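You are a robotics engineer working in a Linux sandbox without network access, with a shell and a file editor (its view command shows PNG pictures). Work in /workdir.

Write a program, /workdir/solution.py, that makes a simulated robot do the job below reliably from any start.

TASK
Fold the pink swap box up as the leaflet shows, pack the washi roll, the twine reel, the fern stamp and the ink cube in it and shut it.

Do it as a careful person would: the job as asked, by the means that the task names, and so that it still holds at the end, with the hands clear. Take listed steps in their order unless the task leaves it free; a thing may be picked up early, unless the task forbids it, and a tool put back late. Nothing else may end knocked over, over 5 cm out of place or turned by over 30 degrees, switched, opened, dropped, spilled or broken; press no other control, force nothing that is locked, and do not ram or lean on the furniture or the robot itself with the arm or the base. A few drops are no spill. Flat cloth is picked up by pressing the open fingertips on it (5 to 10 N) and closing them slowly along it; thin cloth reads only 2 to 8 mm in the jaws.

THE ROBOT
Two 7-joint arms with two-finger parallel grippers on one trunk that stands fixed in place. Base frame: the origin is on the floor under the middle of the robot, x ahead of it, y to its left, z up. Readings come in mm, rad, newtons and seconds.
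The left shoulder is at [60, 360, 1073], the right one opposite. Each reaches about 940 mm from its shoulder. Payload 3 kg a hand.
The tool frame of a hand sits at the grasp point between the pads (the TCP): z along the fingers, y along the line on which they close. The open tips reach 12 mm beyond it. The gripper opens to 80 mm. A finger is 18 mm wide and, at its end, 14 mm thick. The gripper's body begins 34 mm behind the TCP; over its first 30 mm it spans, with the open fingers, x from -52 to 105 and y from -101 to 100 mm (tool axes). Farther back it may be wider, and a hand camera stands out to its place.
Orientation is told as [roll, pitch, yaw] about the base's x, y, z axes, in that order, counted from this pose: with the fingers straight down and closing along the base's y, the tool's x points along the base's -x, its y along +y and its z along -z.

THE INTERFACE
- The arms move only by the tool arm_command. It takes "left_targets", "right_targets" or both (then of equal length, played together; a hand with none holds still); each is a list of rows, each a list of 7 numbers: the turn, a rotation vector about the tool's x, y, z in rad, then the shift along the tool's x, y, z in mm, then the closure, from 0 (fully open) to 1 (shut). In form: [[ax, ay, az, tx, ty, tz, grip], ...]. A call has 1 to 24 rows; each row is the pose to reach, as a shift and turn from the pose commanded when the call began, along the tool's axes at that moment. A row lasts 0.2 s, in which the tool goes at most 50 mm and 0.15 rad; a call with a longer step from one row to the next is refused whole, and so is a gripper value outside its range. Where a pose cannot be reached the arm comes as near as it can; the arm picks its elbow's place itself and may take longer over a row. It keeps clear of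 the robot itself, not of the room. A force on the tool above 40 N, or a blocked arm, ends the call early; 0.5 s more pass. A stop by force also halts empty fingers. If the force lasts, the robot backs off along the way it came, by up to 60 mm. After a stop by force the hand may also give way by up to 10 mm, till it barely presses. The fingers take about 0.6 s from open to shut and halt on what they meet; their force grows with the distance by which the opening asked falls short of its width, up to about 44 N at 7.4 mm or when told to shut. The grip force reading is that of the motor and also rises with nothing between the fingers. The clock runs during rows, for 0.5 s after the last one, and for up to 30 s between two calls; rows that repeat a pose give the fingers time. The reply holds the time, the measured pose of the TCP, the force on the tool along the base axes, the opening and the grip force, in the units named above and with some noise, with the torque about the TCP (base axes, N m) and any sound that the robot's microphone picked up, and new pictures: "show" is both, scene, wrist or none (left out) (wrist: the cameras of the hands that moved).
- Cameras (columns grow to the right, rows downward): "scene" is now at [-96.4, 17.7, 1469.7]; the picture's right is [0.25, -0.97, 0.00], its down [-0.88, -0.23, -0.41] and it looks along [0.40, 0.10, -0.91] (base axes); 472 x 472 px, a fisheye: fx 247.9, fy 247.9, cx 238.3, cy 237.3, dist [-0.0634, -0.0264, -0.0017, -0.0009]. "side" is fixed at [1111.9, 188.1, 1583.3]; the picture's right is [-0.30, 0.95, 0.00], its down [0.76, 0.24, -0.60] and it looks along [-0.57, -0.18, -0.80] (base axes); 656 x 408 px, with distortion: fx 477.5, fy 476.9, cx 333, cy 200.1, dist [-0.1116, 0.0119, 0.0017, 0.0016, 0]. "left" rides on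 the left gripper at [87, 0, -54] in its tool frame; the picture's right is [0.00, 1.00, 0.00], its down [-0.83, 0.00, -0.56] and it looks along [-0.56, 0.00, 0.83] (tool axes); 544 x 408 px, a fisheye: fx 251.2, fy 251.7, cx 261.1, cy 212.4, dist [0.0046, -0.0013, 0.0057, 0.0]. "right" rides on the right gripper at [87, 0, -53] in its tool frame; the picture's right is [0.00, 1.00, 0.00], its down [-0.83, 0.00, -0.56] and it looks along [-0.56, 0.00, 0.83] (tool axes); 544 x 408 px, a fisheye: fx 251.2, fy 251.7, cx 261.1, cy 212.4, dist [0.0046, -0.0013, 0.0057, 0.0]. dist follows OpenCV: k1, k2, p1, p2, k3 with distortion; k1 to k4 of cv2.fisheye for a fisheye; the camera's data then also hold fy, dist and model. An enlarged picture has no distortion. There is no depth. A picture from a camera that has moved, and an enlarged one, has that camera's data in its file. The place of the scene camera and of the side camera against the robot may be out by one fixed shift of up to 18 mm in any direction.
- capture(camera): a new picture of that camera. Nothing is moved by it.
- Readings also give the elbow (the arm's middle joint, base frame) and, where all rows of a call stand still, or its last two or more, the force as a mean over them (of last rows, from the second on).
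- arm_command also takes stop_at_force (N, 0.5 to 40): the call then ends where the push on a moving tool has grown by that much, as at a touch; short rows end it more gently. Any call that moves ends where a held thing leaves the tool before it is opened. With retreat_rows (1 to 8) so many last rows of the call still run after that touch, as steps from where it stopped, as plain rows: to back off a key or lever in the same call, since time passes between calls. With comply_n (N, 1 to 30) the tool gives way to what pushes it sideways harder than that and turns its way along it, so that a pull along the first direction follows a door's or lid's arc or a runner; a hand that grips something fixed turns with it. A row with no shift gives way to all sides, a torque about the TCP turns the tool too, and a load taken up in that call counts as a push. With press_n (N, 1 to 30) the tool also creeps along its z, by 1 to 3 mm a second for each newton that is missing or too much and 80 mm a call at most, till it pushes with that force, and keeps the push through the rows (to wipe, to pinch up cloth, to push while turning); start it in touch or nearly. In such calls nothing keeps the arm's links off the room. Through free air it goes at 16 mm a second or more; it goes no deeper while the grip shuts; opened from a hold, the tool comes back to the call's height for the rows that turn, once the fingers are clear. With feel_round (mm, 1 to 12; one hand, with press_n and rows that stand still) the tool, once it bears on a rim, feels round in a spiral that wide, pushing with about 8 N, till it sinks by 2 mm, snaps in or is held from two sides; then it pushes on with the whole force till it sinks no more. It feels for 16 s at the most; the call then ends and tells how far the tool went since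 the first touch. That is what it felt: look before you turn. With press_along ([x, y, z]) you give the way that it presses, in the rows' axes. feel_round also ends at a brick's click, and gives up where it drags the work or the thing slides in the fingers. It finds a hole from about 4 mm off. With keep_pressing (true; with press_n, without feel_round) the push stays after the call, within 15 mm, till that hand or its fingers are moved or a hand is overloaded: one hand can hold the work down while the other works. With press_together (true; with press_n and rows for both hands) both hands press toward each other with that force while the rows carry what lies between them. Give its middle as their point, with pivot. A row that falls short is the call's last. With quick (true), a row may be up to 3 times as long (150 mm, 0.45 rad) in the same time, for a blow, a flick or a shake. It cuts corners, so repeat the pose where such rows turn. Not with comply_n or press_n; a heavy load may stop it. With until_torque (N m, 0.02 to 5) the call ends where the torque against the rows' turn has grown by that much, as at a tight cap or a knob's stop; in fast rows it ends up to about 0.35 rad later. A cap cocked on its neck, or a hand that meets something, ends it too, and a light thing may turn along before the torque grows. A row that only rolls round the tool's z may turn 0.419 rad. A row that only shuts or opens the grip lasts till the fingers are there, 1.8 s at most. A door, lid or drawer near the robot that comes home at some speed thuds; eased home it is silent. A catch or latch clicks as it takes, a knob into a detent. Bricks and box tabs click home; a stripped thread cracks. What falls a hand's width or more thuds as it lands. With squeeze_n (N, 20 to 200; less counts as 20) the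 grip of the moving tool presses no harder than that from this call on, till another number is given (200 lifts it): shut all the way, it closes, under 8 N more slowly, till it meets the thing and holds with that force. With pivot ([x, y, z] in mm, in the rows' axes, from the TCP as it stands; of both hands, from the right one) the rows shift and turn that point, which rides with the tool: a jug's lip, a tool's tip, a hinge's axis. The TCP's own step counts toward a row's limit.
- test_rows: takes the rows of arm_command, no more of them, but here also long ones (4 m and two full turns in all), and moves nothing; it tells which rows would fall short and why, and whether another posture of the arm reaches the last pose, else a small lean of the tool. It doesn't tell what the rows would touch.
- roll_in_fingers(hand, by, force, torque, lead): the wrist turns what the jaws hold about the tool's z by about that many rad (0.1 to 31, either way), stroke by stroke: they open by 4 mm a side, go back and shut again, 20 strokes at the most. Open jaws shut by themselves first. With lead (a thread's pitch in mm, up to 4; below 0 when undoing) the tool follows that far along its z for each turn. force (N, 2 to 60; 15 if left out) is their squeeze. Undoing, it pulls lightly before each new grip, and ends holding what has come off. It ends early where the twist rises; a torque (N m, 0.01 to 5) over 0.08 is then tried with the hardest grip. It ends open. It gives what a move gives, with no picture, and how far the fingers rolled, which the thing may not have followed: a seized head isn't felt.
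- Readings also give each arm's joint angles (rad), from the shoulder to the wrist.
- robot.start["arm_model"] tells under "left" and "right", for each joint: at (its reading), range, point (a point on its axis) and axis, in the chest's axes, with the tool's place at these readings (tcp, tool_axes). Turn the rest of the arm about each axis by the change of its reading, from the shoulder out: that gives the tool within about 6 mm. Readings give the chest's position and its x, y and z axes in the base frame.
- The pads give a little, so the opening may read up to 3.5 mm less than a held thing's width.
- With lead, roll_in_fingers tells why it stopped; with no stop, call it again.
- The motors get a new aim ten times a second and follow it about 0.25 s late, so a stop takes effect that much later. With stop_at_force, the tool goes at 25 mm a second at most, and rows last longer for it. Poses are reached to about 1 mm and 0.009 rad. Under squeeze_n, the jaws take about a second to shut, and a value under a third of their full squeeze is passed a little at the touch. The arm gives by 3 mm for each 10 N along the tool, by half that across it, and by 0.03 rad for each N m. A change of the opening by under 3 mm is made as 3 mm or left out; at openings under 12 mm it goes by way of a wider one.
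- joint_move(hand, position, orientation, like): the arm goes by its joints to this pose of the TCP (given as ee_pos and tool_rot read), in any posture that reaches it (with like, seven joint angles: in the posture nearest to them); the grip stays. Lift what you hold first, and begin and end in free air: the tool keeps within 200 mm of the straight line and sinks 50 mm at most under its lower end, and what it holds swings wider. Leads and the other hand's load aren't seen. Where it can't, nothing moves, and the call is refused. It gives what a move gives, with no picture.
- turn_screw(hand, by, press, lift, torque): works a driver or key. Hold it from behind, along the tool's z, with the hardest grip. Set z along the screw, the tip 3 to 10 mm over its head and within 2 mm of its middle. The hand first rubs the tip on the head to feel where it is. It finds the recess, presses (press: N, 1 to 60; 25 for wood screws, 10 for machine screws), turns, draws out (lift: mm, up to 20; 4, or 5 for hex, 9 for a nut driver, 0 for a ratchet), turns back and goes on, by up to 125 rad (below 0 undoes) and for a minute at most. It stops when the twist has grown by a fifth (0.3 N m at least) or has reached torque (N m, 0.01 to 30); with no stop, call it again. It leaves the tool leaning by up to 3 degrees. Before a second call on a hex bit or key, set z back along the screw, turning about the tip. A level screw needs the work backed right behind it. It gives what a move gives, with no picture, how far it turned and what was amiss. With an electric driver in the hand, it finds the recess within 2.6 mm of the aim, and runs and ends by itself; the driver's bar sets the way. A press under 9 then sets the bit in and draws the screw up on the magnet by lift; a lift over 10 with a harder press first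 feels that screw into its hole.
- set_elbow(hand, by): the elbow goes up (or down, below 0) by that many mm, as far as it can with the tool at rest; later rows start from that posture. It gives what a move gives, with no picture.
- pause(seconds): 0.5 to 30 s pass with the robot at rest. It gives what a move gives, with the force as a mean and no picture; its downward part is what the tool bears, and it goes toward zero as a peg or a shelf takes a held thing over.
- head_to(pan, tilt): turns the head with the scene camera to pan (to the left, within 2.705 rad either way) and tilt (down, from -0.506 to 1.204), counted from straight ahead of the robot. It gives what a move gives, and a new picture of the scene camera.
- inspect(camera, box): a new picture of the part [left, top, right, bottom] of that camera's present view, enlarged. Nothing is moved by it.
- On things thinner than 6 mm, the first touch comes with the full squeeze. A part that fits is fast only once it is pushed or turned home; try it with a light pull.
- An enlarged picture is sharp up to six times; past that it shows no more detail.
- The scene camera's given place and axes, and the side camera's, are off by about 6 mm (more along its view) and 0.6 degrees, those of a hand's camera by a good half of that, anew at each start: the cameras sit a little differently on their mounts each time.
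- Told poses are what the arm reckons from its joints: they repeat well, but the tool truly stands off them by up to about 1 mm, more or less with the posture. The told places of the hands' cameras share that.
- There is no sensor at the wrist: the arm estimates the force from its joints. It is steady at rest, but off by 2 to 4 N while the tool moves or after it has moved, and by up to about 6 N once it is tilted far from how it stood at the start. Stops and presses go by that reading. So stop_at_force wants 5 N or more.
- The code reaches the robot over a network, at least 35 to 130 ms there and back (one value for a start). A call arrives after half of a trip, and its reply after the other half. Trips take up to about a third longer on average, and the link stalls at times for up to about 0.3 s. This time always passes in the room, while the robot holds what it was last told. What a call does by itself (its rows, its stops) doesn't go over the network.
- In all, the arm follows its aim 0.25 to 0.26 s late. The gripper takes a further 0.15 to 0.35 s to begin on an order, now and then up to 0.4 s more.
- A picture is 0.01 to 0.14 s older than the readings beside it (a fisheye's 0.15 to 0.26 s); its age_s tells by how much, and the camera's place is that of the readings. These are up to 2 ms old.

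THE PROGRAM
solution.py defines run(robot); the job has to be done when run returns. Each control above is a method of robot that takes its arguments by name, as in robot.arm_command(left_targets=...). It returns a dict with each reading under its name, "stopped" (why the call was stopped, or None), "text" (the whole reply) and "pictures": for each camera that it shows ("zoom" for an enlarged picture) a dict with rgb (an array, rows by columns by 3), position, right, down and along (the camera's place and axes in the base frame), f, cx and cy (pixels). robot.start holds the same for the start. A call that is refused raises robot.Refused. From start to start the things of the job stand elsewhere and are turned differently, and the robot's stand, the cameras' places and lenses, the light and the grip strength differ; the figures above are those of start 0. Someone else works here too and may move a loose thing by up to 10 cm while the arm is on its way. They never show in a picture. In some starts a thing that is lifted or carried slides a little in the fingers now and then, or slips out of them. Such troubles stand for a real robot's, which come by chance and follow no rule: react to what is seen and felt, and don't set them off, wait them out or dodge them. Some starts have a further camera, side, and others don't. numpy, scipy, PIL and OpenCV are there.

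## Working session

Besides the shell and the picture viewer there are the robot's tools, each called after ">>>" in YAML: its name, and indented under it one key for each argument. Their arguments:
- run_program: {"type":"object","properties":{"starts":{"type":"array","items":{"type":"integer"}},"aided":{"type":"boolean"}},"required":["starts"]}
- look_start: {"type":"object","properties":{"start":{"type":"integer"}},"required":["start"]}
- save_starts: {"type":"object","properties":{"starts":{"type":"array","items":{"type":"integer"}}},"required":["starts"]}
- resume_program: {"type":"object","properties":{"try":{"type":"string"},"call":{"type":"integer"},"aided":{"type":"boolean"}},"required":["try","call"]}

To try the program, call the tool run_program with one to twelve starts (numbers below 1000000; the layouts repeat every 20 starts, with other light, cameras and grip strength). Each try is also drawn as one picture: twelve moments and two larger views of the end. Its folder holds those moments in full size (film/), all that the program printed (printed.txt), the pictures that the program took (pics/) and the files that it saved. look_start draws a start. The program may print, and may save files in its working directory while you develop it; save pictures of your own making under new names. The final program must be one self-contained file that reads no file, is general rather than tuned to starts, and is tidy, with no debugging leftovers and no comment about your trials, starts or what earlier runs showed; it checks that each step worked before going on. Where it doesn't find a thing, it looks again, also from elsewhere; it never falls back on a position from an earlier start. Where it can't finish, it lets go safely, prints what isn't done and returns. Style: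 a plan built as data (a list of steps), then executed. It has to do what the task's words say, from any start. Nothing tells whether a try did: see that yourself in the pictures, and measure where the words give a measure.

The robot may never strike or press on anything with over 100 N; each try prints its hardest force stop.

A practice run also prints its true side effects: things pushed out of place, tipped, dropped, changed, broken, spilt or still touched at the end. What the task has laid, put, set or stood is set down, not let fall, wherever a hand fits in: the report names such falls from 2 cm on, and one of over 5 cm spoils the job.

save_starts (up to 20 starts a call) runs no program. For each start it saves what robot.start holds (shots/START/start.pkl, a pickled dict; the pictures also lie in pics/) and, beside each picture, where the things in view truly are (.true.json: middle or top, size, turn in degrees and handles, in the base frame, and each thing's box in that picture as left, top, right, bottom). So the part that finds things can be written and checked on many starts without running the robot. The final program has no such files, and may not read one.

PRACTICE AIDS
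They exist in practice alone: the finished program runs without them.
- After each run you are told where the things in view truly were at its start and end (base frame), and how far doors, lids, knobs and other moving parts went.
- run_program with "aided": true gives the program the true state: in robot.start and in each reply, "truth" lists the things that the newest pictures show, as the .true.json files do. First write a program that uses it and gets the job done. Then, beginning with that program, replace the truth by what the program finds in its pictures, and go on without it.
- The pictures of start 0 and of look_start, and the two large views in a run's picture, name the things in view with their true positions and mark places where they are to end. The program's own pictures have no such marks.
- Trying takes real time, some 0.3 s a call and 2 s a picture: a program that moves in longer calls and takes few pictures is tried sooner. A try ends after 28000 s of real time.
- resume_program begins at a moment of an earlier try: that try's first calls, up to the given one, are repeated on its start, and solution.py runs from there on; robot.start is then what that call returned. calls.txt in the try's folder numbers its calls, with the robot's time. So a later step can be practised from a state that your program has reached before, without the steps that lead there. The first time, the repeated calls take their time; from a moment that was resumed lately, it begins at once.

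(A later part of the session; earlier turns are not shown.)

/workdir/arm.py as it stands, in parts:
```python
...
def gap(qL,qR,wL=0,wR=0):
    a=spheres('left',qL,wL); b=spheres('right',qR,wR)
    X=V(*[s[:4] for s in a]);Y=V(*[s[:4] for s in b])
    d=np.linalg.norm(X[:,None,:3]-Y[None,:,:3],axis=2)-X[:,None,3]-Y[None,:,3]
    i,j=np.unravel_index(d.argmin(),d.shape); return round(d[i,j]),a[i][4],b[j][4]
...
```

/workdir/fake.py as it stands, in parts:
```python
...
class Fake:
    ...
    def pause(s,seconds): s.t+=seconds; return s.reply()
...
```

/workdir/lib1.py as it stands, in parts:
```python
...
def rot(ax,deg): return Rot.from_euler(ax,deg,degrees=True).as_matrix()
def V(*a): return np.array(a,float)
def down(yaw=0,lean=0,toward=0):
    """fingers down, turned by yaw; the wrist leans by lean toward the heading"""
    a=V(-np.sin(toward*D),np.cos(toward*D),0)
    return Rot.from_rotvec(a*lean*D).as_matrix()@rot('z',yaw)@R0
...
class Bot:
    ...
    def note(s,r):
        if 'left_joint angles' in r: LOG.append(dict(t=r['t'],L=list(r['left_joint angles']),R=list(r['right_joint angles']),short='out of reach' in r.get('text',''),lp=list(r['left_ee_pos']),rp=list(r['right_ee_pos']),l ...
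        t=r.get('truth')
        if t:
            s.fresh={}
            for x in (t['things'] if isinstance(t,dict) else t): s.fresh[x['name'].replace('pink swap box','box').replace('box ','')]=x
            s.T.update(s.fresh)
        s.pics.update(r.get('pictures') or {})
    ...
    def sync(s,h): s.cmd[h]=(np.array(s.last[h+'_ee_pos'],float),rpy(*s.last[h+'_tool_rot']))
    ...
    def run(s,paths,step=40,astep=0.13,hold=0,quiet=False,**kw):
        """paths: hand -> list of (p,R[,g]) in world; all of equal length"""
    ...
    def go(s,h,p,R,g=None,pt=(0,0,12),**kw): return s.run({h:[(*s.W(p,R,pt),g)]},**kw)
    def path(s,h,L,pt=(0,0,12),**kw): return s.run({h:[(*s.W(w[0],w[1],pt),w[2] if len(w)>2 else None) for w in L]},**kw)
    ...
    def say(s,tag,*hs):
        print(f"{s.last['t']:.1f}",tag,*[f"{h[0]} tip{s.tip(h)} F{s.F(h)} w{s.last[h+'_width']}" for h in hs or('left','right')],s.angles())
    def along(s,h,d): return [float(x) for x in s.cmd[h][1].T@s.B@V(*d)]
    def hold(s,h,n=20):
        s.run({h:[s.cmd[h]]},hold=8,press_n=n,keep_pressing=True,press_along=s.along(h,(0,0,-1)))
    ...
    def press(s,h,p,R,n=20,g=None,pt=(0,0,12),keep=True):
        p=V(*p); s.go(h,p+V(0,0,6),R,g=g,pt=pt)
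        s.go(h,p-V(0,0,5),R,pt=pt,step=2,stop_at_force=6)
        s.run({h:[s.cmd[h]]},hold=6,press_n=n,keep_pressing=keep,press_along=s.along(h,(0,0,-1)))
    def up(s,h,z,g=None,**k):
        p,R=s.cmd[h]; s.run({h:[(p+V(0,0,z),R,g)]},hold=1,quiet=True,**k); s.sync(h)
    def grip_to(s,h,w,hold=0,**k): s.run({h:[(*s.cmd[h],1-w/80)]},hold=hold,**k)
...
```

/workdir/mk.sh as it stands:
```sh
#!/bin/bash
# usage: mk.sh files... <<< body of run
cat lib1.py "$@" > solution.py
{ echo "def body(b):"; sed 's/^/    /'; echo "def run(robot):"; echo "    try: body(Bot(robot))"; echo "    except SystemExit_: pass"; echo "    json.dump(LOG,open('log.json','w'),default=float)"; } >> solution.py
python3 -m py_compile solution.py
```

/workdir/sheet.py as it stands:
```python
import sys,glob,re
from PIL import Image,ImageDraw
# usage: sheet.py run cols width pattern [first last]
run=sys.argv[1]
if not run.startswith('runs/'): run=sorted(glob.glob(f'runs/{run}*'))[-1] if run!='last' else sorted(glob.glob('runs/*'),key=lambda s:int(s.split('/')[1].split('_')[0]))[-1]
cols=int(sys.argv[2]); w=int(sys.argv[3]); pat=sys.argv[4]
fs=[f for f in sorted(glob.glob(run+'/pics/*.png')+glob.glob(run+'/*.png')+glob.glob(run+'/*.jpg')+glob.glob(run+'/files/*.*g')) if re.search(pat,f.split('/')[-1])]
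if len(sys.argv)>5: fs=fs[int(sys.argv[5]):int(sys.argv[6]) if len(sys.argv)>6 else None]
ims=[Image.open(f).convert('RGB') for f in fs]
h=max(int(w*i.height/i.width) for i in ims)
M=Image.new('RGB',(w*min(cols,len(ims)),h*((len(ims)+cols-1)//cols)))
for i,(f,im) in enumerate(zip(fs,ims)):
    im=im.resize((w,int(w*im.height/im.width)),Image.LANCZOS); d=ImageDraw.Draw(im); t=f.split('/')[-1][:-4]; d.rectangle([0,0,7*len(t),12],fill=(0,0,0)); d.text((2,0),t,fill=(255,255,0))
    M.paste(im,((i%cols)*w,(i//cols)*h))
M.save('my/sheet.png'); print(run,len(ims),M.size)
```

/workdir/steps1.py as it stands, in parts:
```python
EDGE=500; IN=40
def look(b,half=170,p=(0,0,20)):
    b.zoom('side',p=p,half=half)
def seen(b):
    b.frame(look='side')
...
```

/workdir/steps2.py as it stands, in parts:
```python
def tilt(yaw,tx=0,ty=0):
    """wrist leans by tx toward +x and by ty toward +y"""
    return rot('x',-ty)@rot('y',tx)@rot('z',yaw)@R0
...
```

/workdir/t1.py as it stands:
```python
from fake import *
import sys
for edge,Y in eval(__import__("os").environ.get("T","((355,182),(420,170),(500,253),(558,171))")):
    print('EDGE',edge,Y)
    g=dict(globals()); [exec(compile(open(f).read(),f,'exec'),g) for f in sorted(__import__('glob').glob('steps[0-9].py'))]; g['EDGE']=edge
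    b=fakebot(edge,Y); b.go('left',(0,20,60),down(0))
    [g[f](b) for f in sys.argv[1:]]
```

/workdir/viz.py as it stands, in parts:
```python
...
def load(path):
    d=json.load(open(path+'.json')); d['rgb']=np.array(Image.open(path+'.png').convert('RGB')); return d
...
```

```bash
cd /workdir; cat > steps3.py <<'E'
def shift(b,X,Y,yaw=0):
    h='right'; R=down(180)
    b.go(h,(0,-76,70),R,g=0.6); b.sync(h); b.go(h,(0,-76,24),R,step=20)
    b.run({h:[(*b.cmd[h],1)]},hold=4,squeeze_n=30)
    b.o=V(X,Y,760); b.B=rot('z',yaw)
    b.go(h,(0,-76,24),R,step=15,astep=0.05,hold=1); b.say('shifted',h)
    b.grip_to(h,32,hold=2,squeeze_n=200); b.up(h,50); seen(b)
def on_flap(c,u,a,r,R):
    """tip centre of shut fingers that touch a flap (hinge point c, outward u) at angle a, r from the hinge"""
    u=V(*u,0); Z=V(0,0,1); t=a*D; n=u*np.sin(t)-Z*np.cos(t); d=-R.T@n; k=np.tanh(d/0.1)
    off=R@(V(8*k[0],12.3*k[1],-1)+d); ax=np.cross(u,Z); off-=(off@ax)*ax
    return V(*c,1.4)+r*(u*np.cos(t)+Z*np.sin(t))+1.4*n-off
def crease(b,h,c,u,Rs,A,top=178,r=25,wait=12):
    Rf=lambda a:Rs(np.interp(a,(60,150),(0,1)))
    for A in A+((70,80,90),(100,110,120,130),(140,150),(160,),(170,),(top,)):
        b.path(h,[(on_flap(c,u,a,r,Rf(a)),Rf(a)) for a in A],hold=2,step=6); b.say(f'fold {A[-1]}')
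    look(b,p=(0,200,20))
    b.note(b.r.pause(seconds=wait)); b.say('held')
    b.path(h,[(on_flap(c,u,a,r,Rf(a)),Rf(a)) for a in (150,130,110,90,70)]+[(V(*c,60)+45*V(*u,0),Rs(0))],step=15); b.say('off')
def rocked(b,c,u,Rs,width,deg=10):
    h='left'; R=Rs(0); U=V(*u,0); low=on_flap(c,u,0,0,R); low[2]=0
    z=1.5-min((R@V(x,y,0))[2] for x in(-9,9) for y in(-13.3,13.3))
    at=lambda r,dz=0:low+r*U+V(0,0,z+dz)
    b.go(h,at(width+14,50),R,g=1); b.sync(h); b.go(h,at(width+14),R,step=20)
    b.run({'right':[b.cmd['right']]},hold=3,press_n=10,press_along=b.along('right',(0,0,-1)))
    p,Q=b.cmd['right']; e=V(EDGE,0,760)
    def rock(a): M=rot('y',-a); return (e+M@(p-e),M@Q)
    b.run({'right':[rock(deg)]},astep=0.04,hold=2); b.say('tilt')
    b.go(h,at(width-9),R,step=10); b.say('under')
    b.run({'right':[rock(0)]},astep=0.03,hold=2); b.say('flat')
    b.hold('right',22); b.say('hold')
def lid_hold(b):
    H=down(42,30,222); b.go('left',(130,270,120),down(0),g=1)
    b.go('right',(-23,100,110),down(60),g=0.05); seen(b); b.go('right',(-23,193,60),H); b.sync('right')
    b.press('right',(-23,193,7),H,10,keep=False); b.say('rocker')
def right_wing(b):
    Rs=lambda f:tilt(-12,25,10); c=(70,235); u=(1,0)
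    rocked(b,c,u,Rs,33.5); crease(b,'left',c,u,Rs,((30,40,50,60),))
def tuck(b):
    Rs=lambda f:tilt(-90,0,25); c=(42,268); u=(0,1)
    b.go('left',(100,320,80),Rs(0))
    rocked(b,c,u,Rs,35,12); crease(b,'left',c,u,Rs,((30,40,50,60),))
    b.up('right',70)
def left_wing(b):
    h='right'; Rs=lambda f:tilt(0,-28-10*f,-15); c=(-70,195); u=(-1,0); H=down(-180,9,0)
    b.go(h,(-150,150,70),Rs(0),g=1)
    b.go('left',(23,260,90),H,g=1); seen(b); b.go('left',(23,226,60),H); b.sync('left'); b.press('left',(23,226,4),H,22); b.say('hold')
    b.go(h,on_flap(c,u,0,50,Rs(0))-V(0,0,12),Rs(0)); b.sync(h); b.go(h,on_flap(c,u,0,27,Rs(0))-V(0,0,14),Rs(0),step=10); b.say('under')
    crease(b,h,c,u,Rs,((0,10),(20,30,40,50,60)))
    b.go(h,(-150,100,100),down(30)); b.up('left',70); look(b,p=(0,150,20)); b.say('end')
E
./mk.sh steps1.py steps2.py steps3.py <<'E'
seen(b); b.go('left',(12,250,120),down(-45),g=1); shift(b,EDGE+IN,60); lid_hold(b); right_wing(b); tuck(b); left_wing(b)
E
tail -3 runs/032_start0/calls.txt; T='((558,56),(500,138),(358,67))' python3 t1.py lid_hold right_wing tuck left_wing
```

```text
177 304.4 s arm_command
178 305.5 s arm_command
179 305.6 s inspect
EDGE 558 56
   crease:16 left gap (46, 'body', 'body') err 0 lim (0.94, 'left', 2) low (34, 'left', 'body')
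   crease:16 left gap (40, 'body', 'lbox') err 0 lim (0.97, 'left', 2) low (31, 'left', 'body')
   crease:16 left gap (39, 'body', 'lbox') err 0 lim (0.96, 'left', 2) low (28, 'left', 'body')
   crease:19 left gap (47, 'body', 'body') err 0 lim (0.8, 'left', 2) low (31, 'left', 'body')
   rocked:24 left gap (99, 'body', 'body') err 0 lim (1.01, 'left', 4) low (14, 'left', 'cam')
   rocked:29 left gap (86, 'body', 'body') err 0 lim (1.03, 'left', 4) low (14, 'left', 'cam')
   crease:16 left gap (71, 'body', 'body') err 0 lim (1.01, 'left', 4) low (16, 'left', 'cam')
   crease:16 left gap (44, 'body', 'body') err 0 lim (1.0, 'left', 4) low (21, 'left', 'cam')
   crease:16 left gap (36, 'body', 'body') err 0 lim (1.0, 'left', 4) low (21, 'left', 'cam')
   crease:16 left gap (33, 'body', 'body') err 0 lim (1.01, 'left', 4) low (19, 'left', 'cam')
   crease:16 left gap (32, 'body', 'body') err 0 lim (1.01, 'left', 4) low (16, 'left', 'cam')
   crease:19 left gap (38, 'body', 'body') err 0 lim (1.0, 'left', 4) low (18, 'left', 'cam')
   crease:16 right gap (37, 'lbox', 'lbox') err 0 lim (0.07, 'right', 7) low (82, 'right', 'lbox')
   crease:16 right gap (35, 'lbox', 'lbox') err 0 lim (0.06, 'right', 7) low (79, 'right', 'lbox')
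   crease:16 right gap (34, 'lbox', 'lbox') err 0 lim (0.06, 'right', 7) low (75, 'right', 'lbox')
   crease:16 right gap (32, 'lbox', 'lbox') err 0 lim (0.06, 'right', 7) low (71, 'right', 'lbox')
   crease:19 right gap (37, 'lbox', 'lbox') err 0 lim (0.06, 'right', 7) low (82, 'right', 'lbox')
   left_wing:50 right gap (44, 'fore', 'wrist') err 0 lim (0.41, 'right', 7) low (999,)
   left_wing:50 left gap (42, 'fore', 'wrist') err 0 lim (0.68, 'left', 7) low (77, 'left', 'cam')
EDGE 500 138
   lid_hold:34 right gap (37, 'fore', 'wrist') err 0 lim (0.49, 'right', 4) low (157, 'right', 'body')
   lid_hold:34 right gap (46, 'fore', 'wrist') err 0 lim (0.72, 'right', 2) low (99, 'right', 'body')
   crease:16 left gap (46, 'body', 'body') err 0 lim (1.08, 'left', 2) low (34, 'left', 'body')
   crease:16 left gap (40, 'body', 'lbox') err 0 lim (1.1, 'left', 4) low (31, 'left', 'body')
   crease:16 left gap (39, 'body', 'lbox') err 0 lim (1.1, 'left', 2) low (28, 'left', 'body')
   crease:19 left gap (47, 'body', 'body') err 0 lim (0.99, 'left', 2) low (31, 'left', 'body')
   rocked:24 left gap (99, 'body', 'body') err 0 lim (0.88, 'left', 4) low (14, 'left', 'cam')
   rocked:29 left gap (86, 'body', 'body') err 0 lim (0.88, 'left', 4) low (14, 'left', 'cam')
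   crease:16 left gap (71, 'body', 'body') err 0 lim (0.86, 'left', 4) low (16, 'left', 'cam')
   crease:16 left gap (44, 'body', 'body') err 0 lim (0.83, 'left', 4) low (21, 'left', 'cam')
   crease:16 left gap (36, 'body', 'body') err 0 lim (0.83, 'left', 4) low (21, 'left', 'cam')
   crease:16 left gap (33, 'body', 'body') err 0 lim (0.83, 'left', 4) low (19, 'left', 'cam')
   crease:16 left gap (32, 'body', 'body') err 0 lim (0.83, 'left', 4) low (16, 'left', 'cam')
   crease:19 left gap (38, 'body', 'body') err 0 lim (0.83, 'left', 4) low (18, 'left', 'cam')
   crease:16 right gap (46, 'j6', 'j6') err 0 lim (0.08, 'right', 7) low (999,)
   crease:16 right gap (37, 'lbox', 'lbox') err 0 lim (0.07, 'right', 7) low (82, 'right', 'lbox')
   crease:16 right gap (35, 'lbox', 'lbox') err 0 lim (0.07, 'right', 7) low (79, 'right', 'lbox')
   crease:16 right gap (34, 'lbox', 'lbox') err 0 lim (0.07, 'right', 7) low (75, 'right', 'lbox')
   crease:16 right gap (32, 'lbox', 'lbox') err 0 lim (0.07, 'right', 7) low (71, 'right', 'lbox')
   crease:19 right gap (37, 'lbox', 'lbox') err 0 lim (0.07, 'right', 7) low (82, 'right', 'lbox')
   left_wing:50 right gap (35, 'fore', 'wrist') err 0 lim (0.4, 'right', 7) low (999,)
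   left_wing:50 left gap (33, 'fore', 'wrist') err 0 lim (0.57, 'left', 7) low (77, 'left', 'cam')
EDGE 358 67
   lid_hold:34 right gap (48, 'fore', 'wrist') err 0 lim (0.45, 'right', 4) low (157, 'right', 'body')
   crease:16 left gap (46, 'body', 'body') err 0 lim (0.59, 'left', 4) low (34, 'left', 'body')
   crease:16 left gap (40, 'body', 'lbox') err 0 lim (0.58, 'left', 4) low (31, 'left', 'body')
   crease:16 left gap (39, 'body', 'lbox') err 0 lim (0.57, 'left', 4) low (28, 'left', 'body')
   crease:19 left gap (47, 'body', 'body') err 0 lim (0.6, 'left', 4) low (31, 'left', 'body')
   rocked:24 left gap (99, 'body', 'body') err 0 lim (0.38, 'left', 4) low (14, 'left', 'cam')
   rocked:29 left gap (86, 'body', 'body') err 0 lim (0.4, 'left', 4) low (14, 'left', 'cam')
   crease:16 left gap (71, 'body', 'body') err 0 lim (0.39, 'left', 4) low (16, 'left', 'cam')
   crease:16 left gap (44, 'body', 'body') err 0 lim (0.38, 'left', 4) low (21, 'left', 'cam')
   crease:16 left gap (36, 'body', 'body') err 0 lim (0.39, 'left', 4) low (21, 'left', 'cam')
   crease:16 left gap (33, 'body', 'body') err 0 lim (0.39, 'left', 4) low (19, 'left', 'cam')
   crease:16 left gap (32, 'body', 'body') err 0 lim (0.4, 'left', 4) low (16, 'left', 'cam')
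   crease:19 left gap (38, 'body', 'body') err 0 lim (0.36, 'left', 4) low (18, 'left', 'cam')
   left_wing:46 right gap (97, 'body', 'body') err 33 lim (0.0, 'right', 7) low (102, 'right', 'body')
   left_wing:48 right gap (86, 'j6', 'j6') err 0 lim (0.02, 'right', 7) low (999,)
   crease:16 right gap (37, 'lbox', 'lbox') err 0 lim (0.08, 'right', 7) low (82, 'right', 'lbox')
   crease:16 right gap (35, 'lbox', 'lbox') err 0 lim (0.08, 'right', 7) low (79, 'right', 'lbox')
   crease:16 right gap (34, 'lbox', 'lbox') err 0 lim (0.08, 'right', 7) low (75, 'right', 'lbox')
   crease:16 right gap (32, 'lbox', 'lbox') err 0 lim (0.08, 'right', 7) low (71, 'right', 'lbox')
   crease:19 right gap (37, 'lbox', 'lbox') err 0 lim (0.06, 'right', 7) low (82, 'right', 'lbox')
```

```bash
cd /workdir; python3 - <<'E'
s=open('steps3.py').read()
s=s.replace("Rs=lambda f:tilt(-90,0,25); c=(42,268)","Rs=lambda f:tilt(-100,0,23); c=(43,268)")
s=s.replace("Rs=lambda f:tilt(0,-28-10*f,-15); c=(-70,195); u=(-1,0); H=down(-180,9,0)","Rs=lambda f:tilt(170,-28-12*f,-18); c=(-70,187); u=(-1,0); H=down(-150,9,30)")
s=s.replace("b.go(h,(-150,150,70),Rs(0),g=1)","b.go(h,(-120,110,110),down(100,10,200),g=1); b.go(h,(-150,150,70),Rs(0),g=1)")
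s=s.replace("(23,260,90)","(26,260,90)").replace("(23,226,","(26,232,")
s=s.replace("b.go(h,(-150,100,100),down(30))","b.go(h,(-150,0,100),down(150))")
s=s.replace("b.go('left',(130,270,120),down(0),g=1)","b.go('left',(130,310,120),down(0),g=1)")
open('steps3.py','w').write(s)
E
./mk.sh steps1.py steps2.py steps3.py <<'E'
seen(b); b.go('left',(12,250,120),down(-45),g=1); shift(b,EDGE+IN,60); lid_hold(b); right_wing(b); tuck(b); left_wing(b)
E
T='((558,56),(500,138),(358,67))' python3 t1.py lid_hold right_wing tuck left_wing | grep -v "low (1[0-9], 'left', 'cam')" | awk '{ if ($1=="EDGE" || $4+0<45) print }' | cut -c1-130 | grep -v 'gap ([4-9]'
```

```text
EDGE 558 56
   crease:16 left gap (39, 'body', 'lbox') err 0 lim (0.96, 'left', 2) low (28, 'left', 'body')
   crease:16 left gap (39, 'lbox', 'lbox') err 0 lim (1.0, 'left', 4) low (25, 'left', 'cam')
   crease:16 left gap (35, 'lbox', 'lbox') err 0 lim (1.0, 'left', 4) low (24, 'left', 'cam')
   crease:16 left gap (34, 'lbox', 'lbox') err 0 lim (1.0, 'left', 4) low (20, 'left', 'cam')
   crease:16 right gap (39, 'lbox', 'body') err 0 lim (0.74, 'right', 2) low (98, 'right', 'cam')
   crease:19 right gap (37, 'j6', 'cam') err 0 lim (0.78, 'right', 2) low (95, 'right', 'cam')
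EDGE 500 138
   crease:16 left gap (39, 'body', 'lbox') err 0 lim (1.1, 'left', 2) low (28, 'left', 'body')
   crease:16 left gap (39, 'lbox', 'lbox') err 0 lim (0.82, 'left', 4) low (25, 'left', 'cam')
   crease:16 left gap (35, 'lbox', 'lbox') err 0 lim (0.82, 'left', 4) low (24, 'left', 'cam')
   crease:16 left gap (34, 'lbox', 'lbox') err 0 lim (0.82, 'left', 4) low (20, 'left', 'cam')
   crease:16 right gap (39, 'lbox', 'body') err 0 lim (0.65, 'right', 2) low (98, 'right', 'cam')
   crease:19 right gap (32, 'j6', 'cam') err 0 lim (0.68, 'right', 2) low (95, 'right', 'cam')
EDGE 358 67
   crease:16 left gap (39, 'body', 'lbox') err 0 lim (0.57, 'left', 4) low (28, 'left', 'body')
   crease:16 left gap (39, 'lbox', 'lbox') err 0 lim (0.38, 'left', 4) low (25, 'left', 'cam')
   crease:16 left gap (35, 'lbox', 'lbox') err 0 lim (0.39, 'left', 4) low (24, 'left', 'cam')
   crease:16 left gap (34, 'lbox', 'lbox') err 0 lim (0.39, 'left', 4) low (20, 'left', 'cam')
   left_wing:48 right gap (36, 'j6', 'j6') err 0 lim (0.94, 'right', 2) low (55, 'right', 'cam')
   crease:16 right gap (35, 'j6', 'j6') err 0 lim (0.95, 'right', 2) low (59, 'right', 'cam')
   crease:16 right gap (33, 'j6', 'j6') err 0 lim (0.95, 'right', 6) low (77, 'right', 'cam')
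   crease:16 right gap (31, 'j6', 'j6') err 0 lim (0.97, 'right', 6) low (95, 'right', 'cam')
   crease:16 right gap (27, 'j6', 'j6') err 0 lim (1.01, 'right', 2) low (101, 'right', 'cam')
   crease:16 right gap (21, 'j6', 'j6') err 0 lim (1.0, 'right', 2) low (105, 'right', 'cam')
   crease:16 right gap (18, 'j6', 'j6') err 0 lim (0.99, 'right', 2) low (106, 'right', 'cam')
   crease:16 right gap (17, 'j6', 'j6') err 0 lim (0.98, 'right', 2) low (102, 'right', 'cam')
   crease:16 right gap (16, 'j6', 'j6') err 0 lim (0.97, 'right', 2) low (98, 'right', 'cam')
   crease:19 right gap (21, 'j6', 'j6') err 0 lim (0.98, 'right', 6) low (95, 'right', 'cam')
```

>>> resume_program:
  try: "runs/032_start0"
  call: 179
  aided: true

```text
start 0: the program ran to its end; ended at 431 s after 67 calls; force stops 1, the hardest at 40 N; side effects: swap box lid is still touched; swap box left dust is still touched; picture: runs/033_start0/film.png
truly, at the start (base frame, mm): pink swap box middle [646.0, 144.0, 761.0], turned -1.0 degrees; washi roll middle [679.0, -223.0, 774.0], turned -100.0 degrees; pink swap box inside top [646.0, 146.0, 763.0], turned -1.0 degrees; twine reel middle [665.0, -301.0, 779.0], turned -100.0 degrees; fern stamp middle [601.0, -209.0, 775.0], turned -96.0 degrees; ink cube middle [587.0, -287.0, 774.0], turned -105.0 degrees; pink swap box back wall middle [647.0, 245.0, 761.0], turned to -0.0 degrees (shut 90.0, open 0.0); box leaflet middle [855.0, 217.0, 883.0], turned -89.0 degrees; pink swap box right side middle [742.0, 143.0, 761.0], turned to 0.0 degrees (shut 90.0, open 0.0); pink swap box left side middle [551.0, 145.0, 761.0], turned to 0.0 degrees (shut 90.0, open 0.0); pink swap box right back ear middle [743.0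, 243.0, 761.0], turned to 0.0 degrees (shut 90.0, open 0.0); pink swap box left back ear middle [552.0, 245.0, 761.0], turned to 0.0 degrees (shut 90.0, open 0.0); pink swap box front wall middle [645.0, 43.0, 761.0], turned to -0.0 degrees (shut 90.0, open 0.0); pink swap box lid middle [648.0, 340.0, 761.0], turned to 0.0 degrees (shut 90.0, open 0.0); pink swap box wall top middle [645.0, 19.0, 761.0], turned to 0.0 degrees (shut 90.0, open 0.0); pink swap box right lid wing middle [734.0, 342.0, 761.0], turned to 0.0 degrees (shut 90.0, open 0.0)
truly, at the end (base frame, mm): pink swap box middle [551.0, 55.0, 762.0], turned -4.0 degrees; washi roll middle [679.0, -223.0, 774.0], turned -100.0 degrees; pink swap box inside top [552.0, 57.0, 763.0], turned -4.0 degrees; twine reel middle [665.0, -301.0, 779.0], turned -100.0 degrees; fern stamp middle [601.0, -209.0, 775.0], turned -96.0 degrees; ink cube middle [587.0, -287.0, 774.0], turned -105.0 degrees; pink swap box lid flap middle [572.0, 324.0, 779.0], turned to 92.2 degrees (shut 90.0, open 0.0); pink swap box left lid wing middle [486.0, 260.0, 773.0], turned to 45.2 degrees (shut 90.0, open 0.0); pink swap box lid middle [567.0, 251.0, 761.0], turned to 0.0 degrees (shut 90.0, open 0.0); pink swap box right lid wing middle [634.0, 248.0, 778.0], turned to 96.0 degrees (shut 90.0, open 0.0); pink swap box left back ear middle [507.0, 134.0, 784.0], turned to 91.9 degrees (shut 90.0, open 0.0); pink swap box back wall middle [559.0, 156.0, 762.0], turned to -0.0 degrees (shut 90.0, open 0.0); pink swap box right back ear middle [607.0, 128.0, 784.0], turned to 87.6 degrees (shut 90.0, open 0.0); pink swap box left side middle [477.0, 61.0, 783.0], turned to 88.6 degrees (shut 90.0, open 0.0); pink swap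 box right side middle [626.0, 49.0, 783.0], turned to 88.6 degrees (shut 90.0, open 0.0); pink swap box inner wall middle [546.0, -17.0, 784.0], turned to 98.7 degrees (shut 90.0, open 0.0)
truly, parts that move: pink swap box back wall turns from 90 (shut) to 0 (open) degrees: -0 at the start, -0.4 to -0 on the way, -0 at the end; pink swap box right side turns from 90 (shut) to 0 (open) degrees: 0 at the start, 0 to 88.6 on the way, 88.6 at the end; pink swap box left side turns from 90 (shut) to 0 (open) degrees: 0 at the start, 0 to 88.6 on the way, 88.6 at the end; pink swap box right back ear turns from 90 (shut) to 0 (open) degrees: 0 at the start, 0 to 87.8 on the way, 87.6 at the end; pink swap box left back ear turns from 90 (shut) to 0 (open) degrees: 0 at the start, 0 to 92 on the way, 91.9 at the end; pink swap box front wall turns from 90 (shut) to 0 (open) degrees: -0 at the start, -0 to 90 on the way, 89.4 at the end; pink swap box lid turns from 90 (shut) to 0 (open) degrees: 0 at the start, -0.1 to 0.2 on the way, 0 at the end; pink swap box wall top turns from 90 (shut) to 0 (open) degrees: 0 at the start, 0 to 80.6 on the way, 80.2 at the end
.1] F[-5.4 -7.5 21.4] w76.0 innerwall=98.7 Lbackear=92.0 Lside=88.6 lidflap=158.3 Rbackear=87.7 Rlidwing=97.1 Rside=88.6 | box [531.0, 57.0, 762.0] -1.0 tilt 0
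   OFF left 8.4
393.0 fold 178 l tip[ 43.9 240.3  13.2] F[-2.7 11.2 12.1] w0.0 r tip[-22.9 192.9   7.1] F[-4.8 -7.1 21.2] w76.0 innerwall=98.7 Lbackear=92.0 Lside=88.6 lidflap=159.8 Rbackear=87.7 Rlidwing=96.1 Rside=88.6 | box [531.0, 57.0, 762.0] -1.0 tilt 0
393.0 held l tip[ 43.9 240.3  13.2] F[-2.7 11.2 12.1] w0.0 r tip[-22.9 192.9   7.1] F[-4.8 -7.1 21.2] w76.0 innerwall=98.7 Lbackear=92.0 Lside=88.6 lidflap=160.3 Rbackear=87.7 Rlidwing=96.0 Rside=88.6 | box [531.0, 57.0, 762.0] -2.0 tilt 0
408.2 off l tip[ 42.8 312.7  60. ] F[-0.2  0.1 -0.8] w0.0 r tip[-22.6 193.    7.2] F[-4.3 -7.6 20.7] w75.6 Lbackear=92.0 Lside=88.6 lidflap=96.1 Rbackear=87.7 Rlidwing=96.0 Rside=88.6 | box [531.0, 57.0, 762.0] -1.0 tilt 0
422.1 hold l tip[ 26.4 233.    4.2] F[-5.5  3.1 22.5] w0.0 r tip[-145.8  150.    70.2] F[ 0.3 -0.4  0.5] w0.0 Lbackear=92.0 Lside=88.6 lidflap=96.1 Rbackear=87.7 Rlidwing=96.0 Rside=88.6 walltop=80.2 | box [531.0, 57.0, 762.0] -1.0 tilt 0
424.4 under l tip[ 26.6 233.    4.2] F[-2.9  0.7 19.2] w0.0 r tip[-105.7  187.   -23.5] F[-5.7 -1.8 -0.5] w0.0 innerwall=98.7 Lbackear=92.0 Llidwing=-0.5 Lside=88.6 lidflap=96.1 Rbackear=87.7 Rlidwing=96.0 Rside=88.6 | box [532.0, 57.0, 762.0] -1.0 tilt 0
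426.2 fold 10 l tip[ 27.6 232.9   5. ] F[-3.6 -0.3 22.6] w0.0 r tip[-103.4  186.6   -5.9] F[-1.7 -0.5 -5.4] w0.0 innerwall=98.7 Lbackear=92.0 Llidwing=19.2 Lside=88.6 lidflap=96.1 Rbackear=87.7 Rlidwing=96.0 Rside=88.6 | box [533.0, 56.0, 763.0] -1.0 tilt 1
428.1 fold 60 l tip[ 28.1 233.1   5.6] F[-1.8  0.2 21.6] w0.0 r tip[-92.5 187.1  12.6] F[-2.4 -1.4 -5.9] w0.0 innerwall=98.7 Lbackear=92.0 Llidwing=49.2 Lside=88.6 lidflap=96.1 Rbackear=87.7 Rlidwing=96.0 Rside=88.6 | box [533.0, 56.0, 765.0] -1.0 tilt 2
429.7 fold 90 l tip[ 29.6 233.3   5.5] F[ 2.   1.3 22.6] w0.0 r tip[-82.6 187.4  16.7] F[-6.5 -4.2 -5.4] w0.0 innerwall=98.7 Lbackear=92.0 Llidwing=67.0 Lside=88.6 lidflap=96.1 Rbackear=87.7 Rlidwing=96.0 Rside=88.6 | box [535.0, 57.0, 764.0] -1.0 tilt 2
430.9 ABORT stopped in row 4 (left hand): the force on the tool passed its limit at 40 N (the readings are from  l tip[ 29.6 233.4   4.5] F[ 0.4 -1.  -2.5] w0.0 r tip[-72.6 188.6  22.1] F[ 1.5 -0.8  0.9] w0.0 innerwall=98.7 Lbackear=91.9 Llidwing=45.5 Lside=88.6 lidflap=92.2 Rbackear=87.6 Rlidwing=96.0 Rside=88.6 | box [551.0, 55.0, 762.0] -4.0 tilt 0
```

```bash
cd /workdir; sed 's/innerwall=[0-9.]* //; s/[LR]backear=[0-9.]* //g; s/[LR]frontear=[0-9.]* //g; s/[LR]side=[0-9.]* //g' runs/033_start0/printed.txt | cut -c1-200; python3 sheet.py last 3 640 'zoom' -3; tail -70 runs/033_start0/calls.txt | tr '\n' ';'
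```

```text
315.2 shifted r tip[ -0.9 -75.9  24. ] F[-1.7  2.  -0.9] w9.4 frontwall=89.6 walltop=80.4 | box [539.0, 60.0, 762.0] 0.0 tilt 0
330.5 rocker l tip[127.6 311.1 119.6] F[-0.3  0.1 -2. ] w0.0 r tip[-22.  192.7   7.2] F[-2.3 -3.1 10.1] w76.0 | box [540.0, 60.0, 762.0] 0.0 tilt 0
336.6 tilt l tip[126.9 235.8   8. ] F[ 1.4 -0.3 -1.3] w0.0 r tip[-23.2 193.1  10.3] F[-0.9 -5.4 10.9] w76.0 | box [539.0, 61.0, 768.0] 0.0 tilt 9
337.7 under l tip[105.8 237.2   8.8] F[ 8.4  0.8 -1.4] w0.0 r tip[-25.  193.9  10. ] F[-4.3 -5.2 10.3] w76.0 Rlidwing=1.1 | box [538.0, 62.0, 768.0] 0.0 tilt 9
339.9 flat l tip[105.  238.    6.8] F[ 6.1  3.2 -4. ] w0.0 r tip[-24.3 194.3   9.9] F[-7.4 -3.5 14.7] w75.6 Rlidwing=14.1 | box [539.0, 62.0, 765.0] 1.0 tilt 5
342.3 hold l tip[104.2 237.6   6.6] F[ 3.9  2.6 -3.6] w0.0 r tip[-23.4 194.1   7.6] F[-7.2 -3.7 21.5] w76.0 Rlidwing=26.9 | box [539.0, 62.0, 763.0] 0.0 tilt 2
344.1 fold 60 l tip[ 94.9 237.8  14.2] F[ 6.2  1.  -3.7] w0.0 r tip[-23.4 194.1   7.1] F[-6.7 -4.  21. ] w76.0 Rlidwing=52.3 | box [540.0, 62.0, 762.0] 0.0 tilt 0
345.6 fold 90 l tip[ 83.4 237.4  20.4] F[ 7.7  0.9 -1.2] w0.0 r tip[-23.4 194.1   7.1] F[-6.7 -3.9 20.8] w76.0 Rlidwing=77.1 | box [540.0, 62.0, 762.0] 1.0 tilt 0
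347.4 fold 130 l tip[ 64.  235.5  18.8] F[ 7.3 -0.9 -2.1] w0.0 r tip[-23.4 194.2   7.1] F[-7.2 -4.1 21.6] w76.0 Rlidwing=121.3 | box [540.0, 62.0, 762.0] 1.0 tilt 0
348.8 fold 150 l tip[ 55.4 236.   16.6] F[ 7.  -0.1  0.2] w0.0 r tip[-23.8 194.3   7.1] F[-7.5 -4.6 21.3] w76.0 Rlidwing=139.5 | box [540.0, 62.0, 762.0] 1.0 tilt 0
350.1 fold 160 l tip[ 43.5 235.9  16. ] F[5.4 0.8 0.5] w0.0 r tip[-23.9 194.3   7.1] F[-7.6 -4.3 21.3] w76.0 Rlidwing=154.4 | box [540.0, 62.0, 762.0] 1.0 tilt 0
351.3 fold 170 l tip[ 38.7 236.1  15.4] F[ 7.  -0.6  0.7] w0.0 r tip[-23.8 194.3   7.1] F[-7.7 -4.4 21.3] w76.0 Rlidwing=159.6 | box [540.0, 62.0, 762.0] 1.0 tilt 0
352.5 fold 178 l tip[ 37.6 236.2  12.7] F[3.6 0.2 4.3] w0.0 r tip[-23.8 194.3   7.1] F[-7.4 -4.4 21.3] w76.0 Rlidwing=167.7 | box [540.0, 62.0, 762.0] 1.0 tilt 0
352.5 held l tip[ 37.6 236.2  12.7] F[3.6 0.2 4.3] w0.0 r tip[-23.8 194.3   7.1] F[-7.4 -4.4 21.3] w76.0 Rlidwing=169.3 | box [540.0, 62.0, 762.0] 1.0 tilt 0
367.7 off l tip[115.  235.5  59.2] F[ 0.5 -0.1 -1.9] w0.0 r tip[-23.8 194.4   7.1] F[-6.7 -3.3 20.5] w76.0 Rlidwing=101.8 | box [540.0, 62.0, 762.0] 1.0 tilt 0
376.5 tilt l tip[ 42.5 325.1   5.3] F[ 0.5 -0.4 -1.8] w0.0 r tip[-24.8 194.3  10.7] F[-0.7 -1.5  8.3] w76.0 Rlidwing=101.7 | box [540.0, 62.0, 769.0] 1.0 tilt 11
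   OFF left 4.6
377.7 under l tip[ 45.2 306.    6.9] F[ 4.8  8.5 -1.4] w0.0 r tip[-25.9 192.5  10.8] F[-4.3 -5.6  8.6] w76.0 lidflap=1.1 Rlidwing=101.7 | box [529.0, 57.0, 768.0] -2.0 tilt 11
380.0 flat l tip[ 43.8 303.9   5.6] F[ 3.   3.7 -3.4] w0.0 r tip[-24.  193.3   7.6] F[-3.7 -3.4  8.5] w76.0 lidflap=26.7 Rlidwing=101.7 | box [532.0, 57.0, 762.0] -1.0 tilt 1
382.4 hold l tip[ 43.7 302.9   5.7] F[ 4.   2.6 -3.4] w0.0 r tip[-23.9 193.    6.9] F[-7.3 -9.7 23.7] w76.0 lidflap=30.5 Rlidwing=101.7 | box [532.0, 57.0, 762.0] -1.0 tilt 0
384.2 fold 60 l tip[ 43.5 292.6  17.6] F[ 0.6  4.4 -0.4] w0.0 r tip[-23.8 193.    6.9] F[-6.7 -9.1 21.8] w76.0 lidflap=56.6 Rlidwing=101.7 | box [532.0, 57.0, 762.0] -1.0 tilt 0
385.8 fold 90 l tip[ 43.4 280.9  22.3] F[ 0.4  2.8 -0.3] w0.0 r tip[-23.7 193.1   7. ] F[-6.5 -8.6 21.7] w76.0 lidflap=82.5 Rlidwing=101.7 | box [532.0, 57.0, 762.0] -1.0 tilt 0
387.5 fold 130 l tip[ 43.2 262.9  18.5] F[ 0.3  3.4 -0.8] w0.0 r tip[-23.7 193.1   7. ] F[-6.5 -8.5 21.7] w76.0 lidflap=126.0 Rlidwing=101.7 | box [532.0, 58.0, 762.0] -1.0 tilt 0
388.9 fold 150 l tip[ 43.3 254.3  12.7] F[0.7 2.  0.5] w0.0 r tip[-23.6 193.1   7. ] F[-6.4 -8.4 21.8] w76.0 lidflap=149.3 Rlidwing=101.7 | box [532.0, 58.0, 762.0] -1.0 tilt 0
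390.4 fold 160 l tip[ 43.  242.9  13.8] F[0.1 4.  1.1] w0.0 r tip[-23.5 193.2   6.9] F[-5.9 -8.  21.5] w76.0 lidflap=157.1 Rlidwing=98.7 | box [532.0, 58.0, 762.0] -1.0 tilt 0
   OFF left 6.3
391.8 fold 170 l tip[ 43.9 240.8  13.9] F[-0.1 11.3  4.4] w0.0 r tip[-22.9 193.    7.1] F[-5.4 -7.5 21.4] w76.0 lidflap=158.3 Rlidwing=97.1 | box [531.0, 57.0, 762.0] -1.0 tilt 0
   OFF left 8.4
393.0 fold 178 l tip[ 43.9 240.3  13.2] F[-2.7 11.2 12.1] w0.0 r tip[-22.9 192.9   7.1] F[-4.8 -7.1 21.2] w76.0 lidflap=159.8 Rlidwing=96.1 | box [531.0, 57.0, 762.0] -1.0 tilt 0
393.0 held l tip[ 43.9 240.3  13.2] F[-2.7 11.2 12.1] w0.0 r tip[-22.9 192.9   7.1] F[-4.8 -7.1 21.2] w76.0 lidflap=160.3 Rlidwing=96.0 | box [531.0, 57.0, 762.0] -2.0 tilt 0
408.2 off l tip[ 42.8 312.7  60. ] F[-0.2  0.1 -0.8] w0.0 r tip[-22.6 193.    7.2] F[-4.3 -7.6 20.7] w75.6 lidflap=96.1 Rlidwing=96.0 | box [531.0, 57.0, 762.0] -1.0 tilt 0
422.1 hold l tip[ 26.4 233.    4.2] F[-5.5  3.1 22.5] w0.0 r tip[-145.8  150.    70.2] F[ 0.3 -0.4  0.5] w0.0 lidflap=96.1 Rlidwing=96.0 walltop=80.2 | box [531.0, 57.0, 762.0] -1.0 tilt 0
424.4 under l tip[ 26.6 233.    4.2] F[-2.9  0.7 19.2] w0.0 r tip[-105.7  187.   -23.5] F[-5.7 -1.8 -0.5] w0.0 Llidwing=-0.5 lidflap=96.1 Rlidwing=96.0 | box [532.0, 57.0, 762.0] -1.0 tilt 0
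426.2 fold 10 l tip[ 27.6 232.9   5. ] F[-3.6 -0.3 22.6] w0.0 r tip[-103.4  186.6   -5.9] F[-1.7 -0.5 -5.4] w0.0 Llidwing=19.2 lidflap=96.1 Rlidwing=96.0 | box [533.0, 56.0, 763.0] -1.0 tilt 1
428.1 fold 60 l tip[ 28.1 233.1   5.6] F[-1.8  0.2 21.6] w0.0 r tip[-92.5 187.1  12.6] F[-2.4 -1.4 -5.9] w0.0 Llidwing=49.2 lidflap=96.1 Rlidwing=96.0 | box [533.0, 56.0, 765.0] -1.0 tilt 2
429.7 fold 90 l tip[ 29.6 233.3   5.5] F[ 2.   1.3 22.6] w0.0 r tip[-82.6 187.4  16.7] F[-6.5 -4.2 -5.4] w0.0 Llidwing=67.0 lidflap=96.1 Rlidwing=96.0 | box [535.0, 57.0, 764.0] -1.0 tilt 2
430.9 ABORT stopped in row 4 (left hand): the force on the tool passed its limit at 40 N (the readings are from  l tip[ 29.6 233.4   4.5] F[ 0.4 -1.  -2.5] w0.0 r tip[-72.6 188.6  22.1] F[ 1.5 -0.8  0
runs/033_start0 3 (1920, 401)
177 304.4 s arm_command;178 305.5 s arm_command;179 305.6 s inspect;180 305.7 s capture;181 307.8 s arm_command;182 309.5 s arm_command;183 310.6 s arm_command;184 313.2 s arm_command;185 315.2 s arm_command;186 316.7 s arm_command;187 317.9 s arm_command;188 318.0 s capture;189 319.8 s arm_command;190 323.9 s arm_command;191 323.9 s capture;192 325.7 s arm_command;193 326.7 s arm_command;194 328.5 s arm_command;195 330.5 s arm_command;196 332.1 s arm_command;197 333.2 s arm_command;198 334.6 s arm_command;199 336.6 s arm_command;200 337.7 s arm_command;201 339.9 s arm_command;202 342.3 s arm_command;203 344.1 s arm_command;204 345.6 s arm_command;205 347.4 s arm_command;206 348.8 s arm_command;207 350.1 s arm_command;208 351.3 s arm_command;209 352.5 s arm_command;210 352.5 s inspect;211 365.1 s pause;212 367.7 s arm_command;213 370.9 s arm_command;214 371.8 s arm_command;215 373.0 s arm_command;216 374.3 s arm_command;217 376.5 s arm_command;218 377.7 s arm_command;219 380.0 s arm_command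;220 382.4 s arm_command;221 384.2 s arm_command;222 385.8 s arm_command;223 387.5 s arm_command;224 388.9 s arm_command;225 390.4 s arm_command;226 391.8 s arm_command;227 393.0 s arm_command;228 393.1 s inspect;229 405.6 s pause;230 408.2 s arm_command;231 409.4 s arm_command;232 411.7 s arm_command;233 414.3 s arm_command;234 416.4 s arm_command;235 416.5 s capture;236 417.5 s arm_command;237 418.5 s arm_command;238 420.1 s arm_command;239 422.1 s arm_command;240 423.2 s arm_command;241 424.4 s arm_command;242 426.2 s arm_command;243 428.1 s arm_command;244 429.7 s arm_command;245 430.9 s arm_command;246 431.0 s inspect;
```

View /workdir/my/sheet.png

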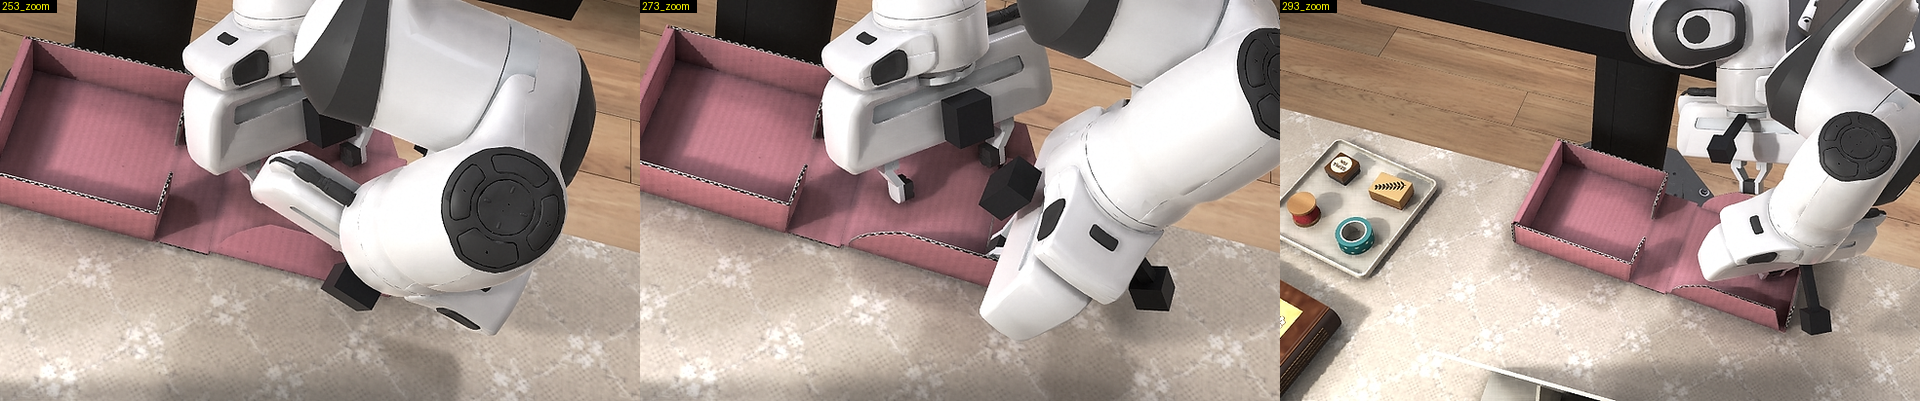

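```bash
cd /workdir; ls runs/033_start0 runs/033_start0/film; python3 - <<'E'
from arm import *
import json
L=json.load(open('runs/033_start0/log.json'))
for l in L[-8:]: print(round(l['t'],1),gap(V(*l['L']),V(*l['R'])),np.round(l['L'],2).tolist(),np.round(l['R'],2).tolist())
E
```

```text
runs/033_start0:
calls.txt
film
film.png
log.json
pics
printed.txt
solution.py

runs/033_start0/film:
00_291s.png
01_308s.png
02_308s.png
03_326s.png
04_344s.png
05_365s.png
06_365s.png
07_386s.png
08_408s.png
09_430s.png
10_430s.png
11_431s.png
420.1 (82, 'j6', 'body') [-0.61, 0.64, 0.67, 2.22, -0.55, 0.62, -2.17] [1.42, 0.61, -0.44, 2.04, -0.92, 0.07, -0.87]
422.1 (80, 'j6', 'body') [-0.61, 0.64, 0.67, 2.22, -0.56, 0.61, -2.16] [1.42, 0.61, -0.44, 2.04, -0.92, 0.07, -0.87]
423.2 (81, 'lbox', 'cam') [-0.61, 0.64, 0.67, 2.22, -0.56, 0.61, -2.16] [1.38, 0.91, -0.4, 1.78, -0.86, 0.05, -0.81]
424.4 (65, 'lbox', 'cam') [-0.61, 0.64, 0.67, 2.22, -0.56, 0.61, -2.16] [1.31, 0.93, -0.37, 1.74, -0.86, 0.05, -0.86]
426.2 (65, 'lbox', 'cam') [-0.61, 0.64, 0.67, 2.22, -0.56, 0.61, -2.16] [1.29, 0.88, -0.35, 1.76, -0.86, 0.08, -0.89]
428.1 (61, 'lbox', 'cam') [-0.61, 0.64, 0.67, 2.22, -0.56, 0.61, -2.16] [1.24, 0.84, -0.31, 1.76, -0.85, 0.1, -0.94]
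429.7 (60, 'j6', 'body') [-0.61, 0.64, 0.67, 2.22, -0.56, 0.61, -2.16] [1.32, 0.87, -0.41, 1.75, -0.89, 0.09, -0.86]
430.9 (52, 'j6', 'body') [-0.6, 0.64, 0.66, 2.22, -0.56, 0.6, -2.15] [1.36, 0.89, -0.47, 1.73, -0.91, 0.1, -0.82]
```

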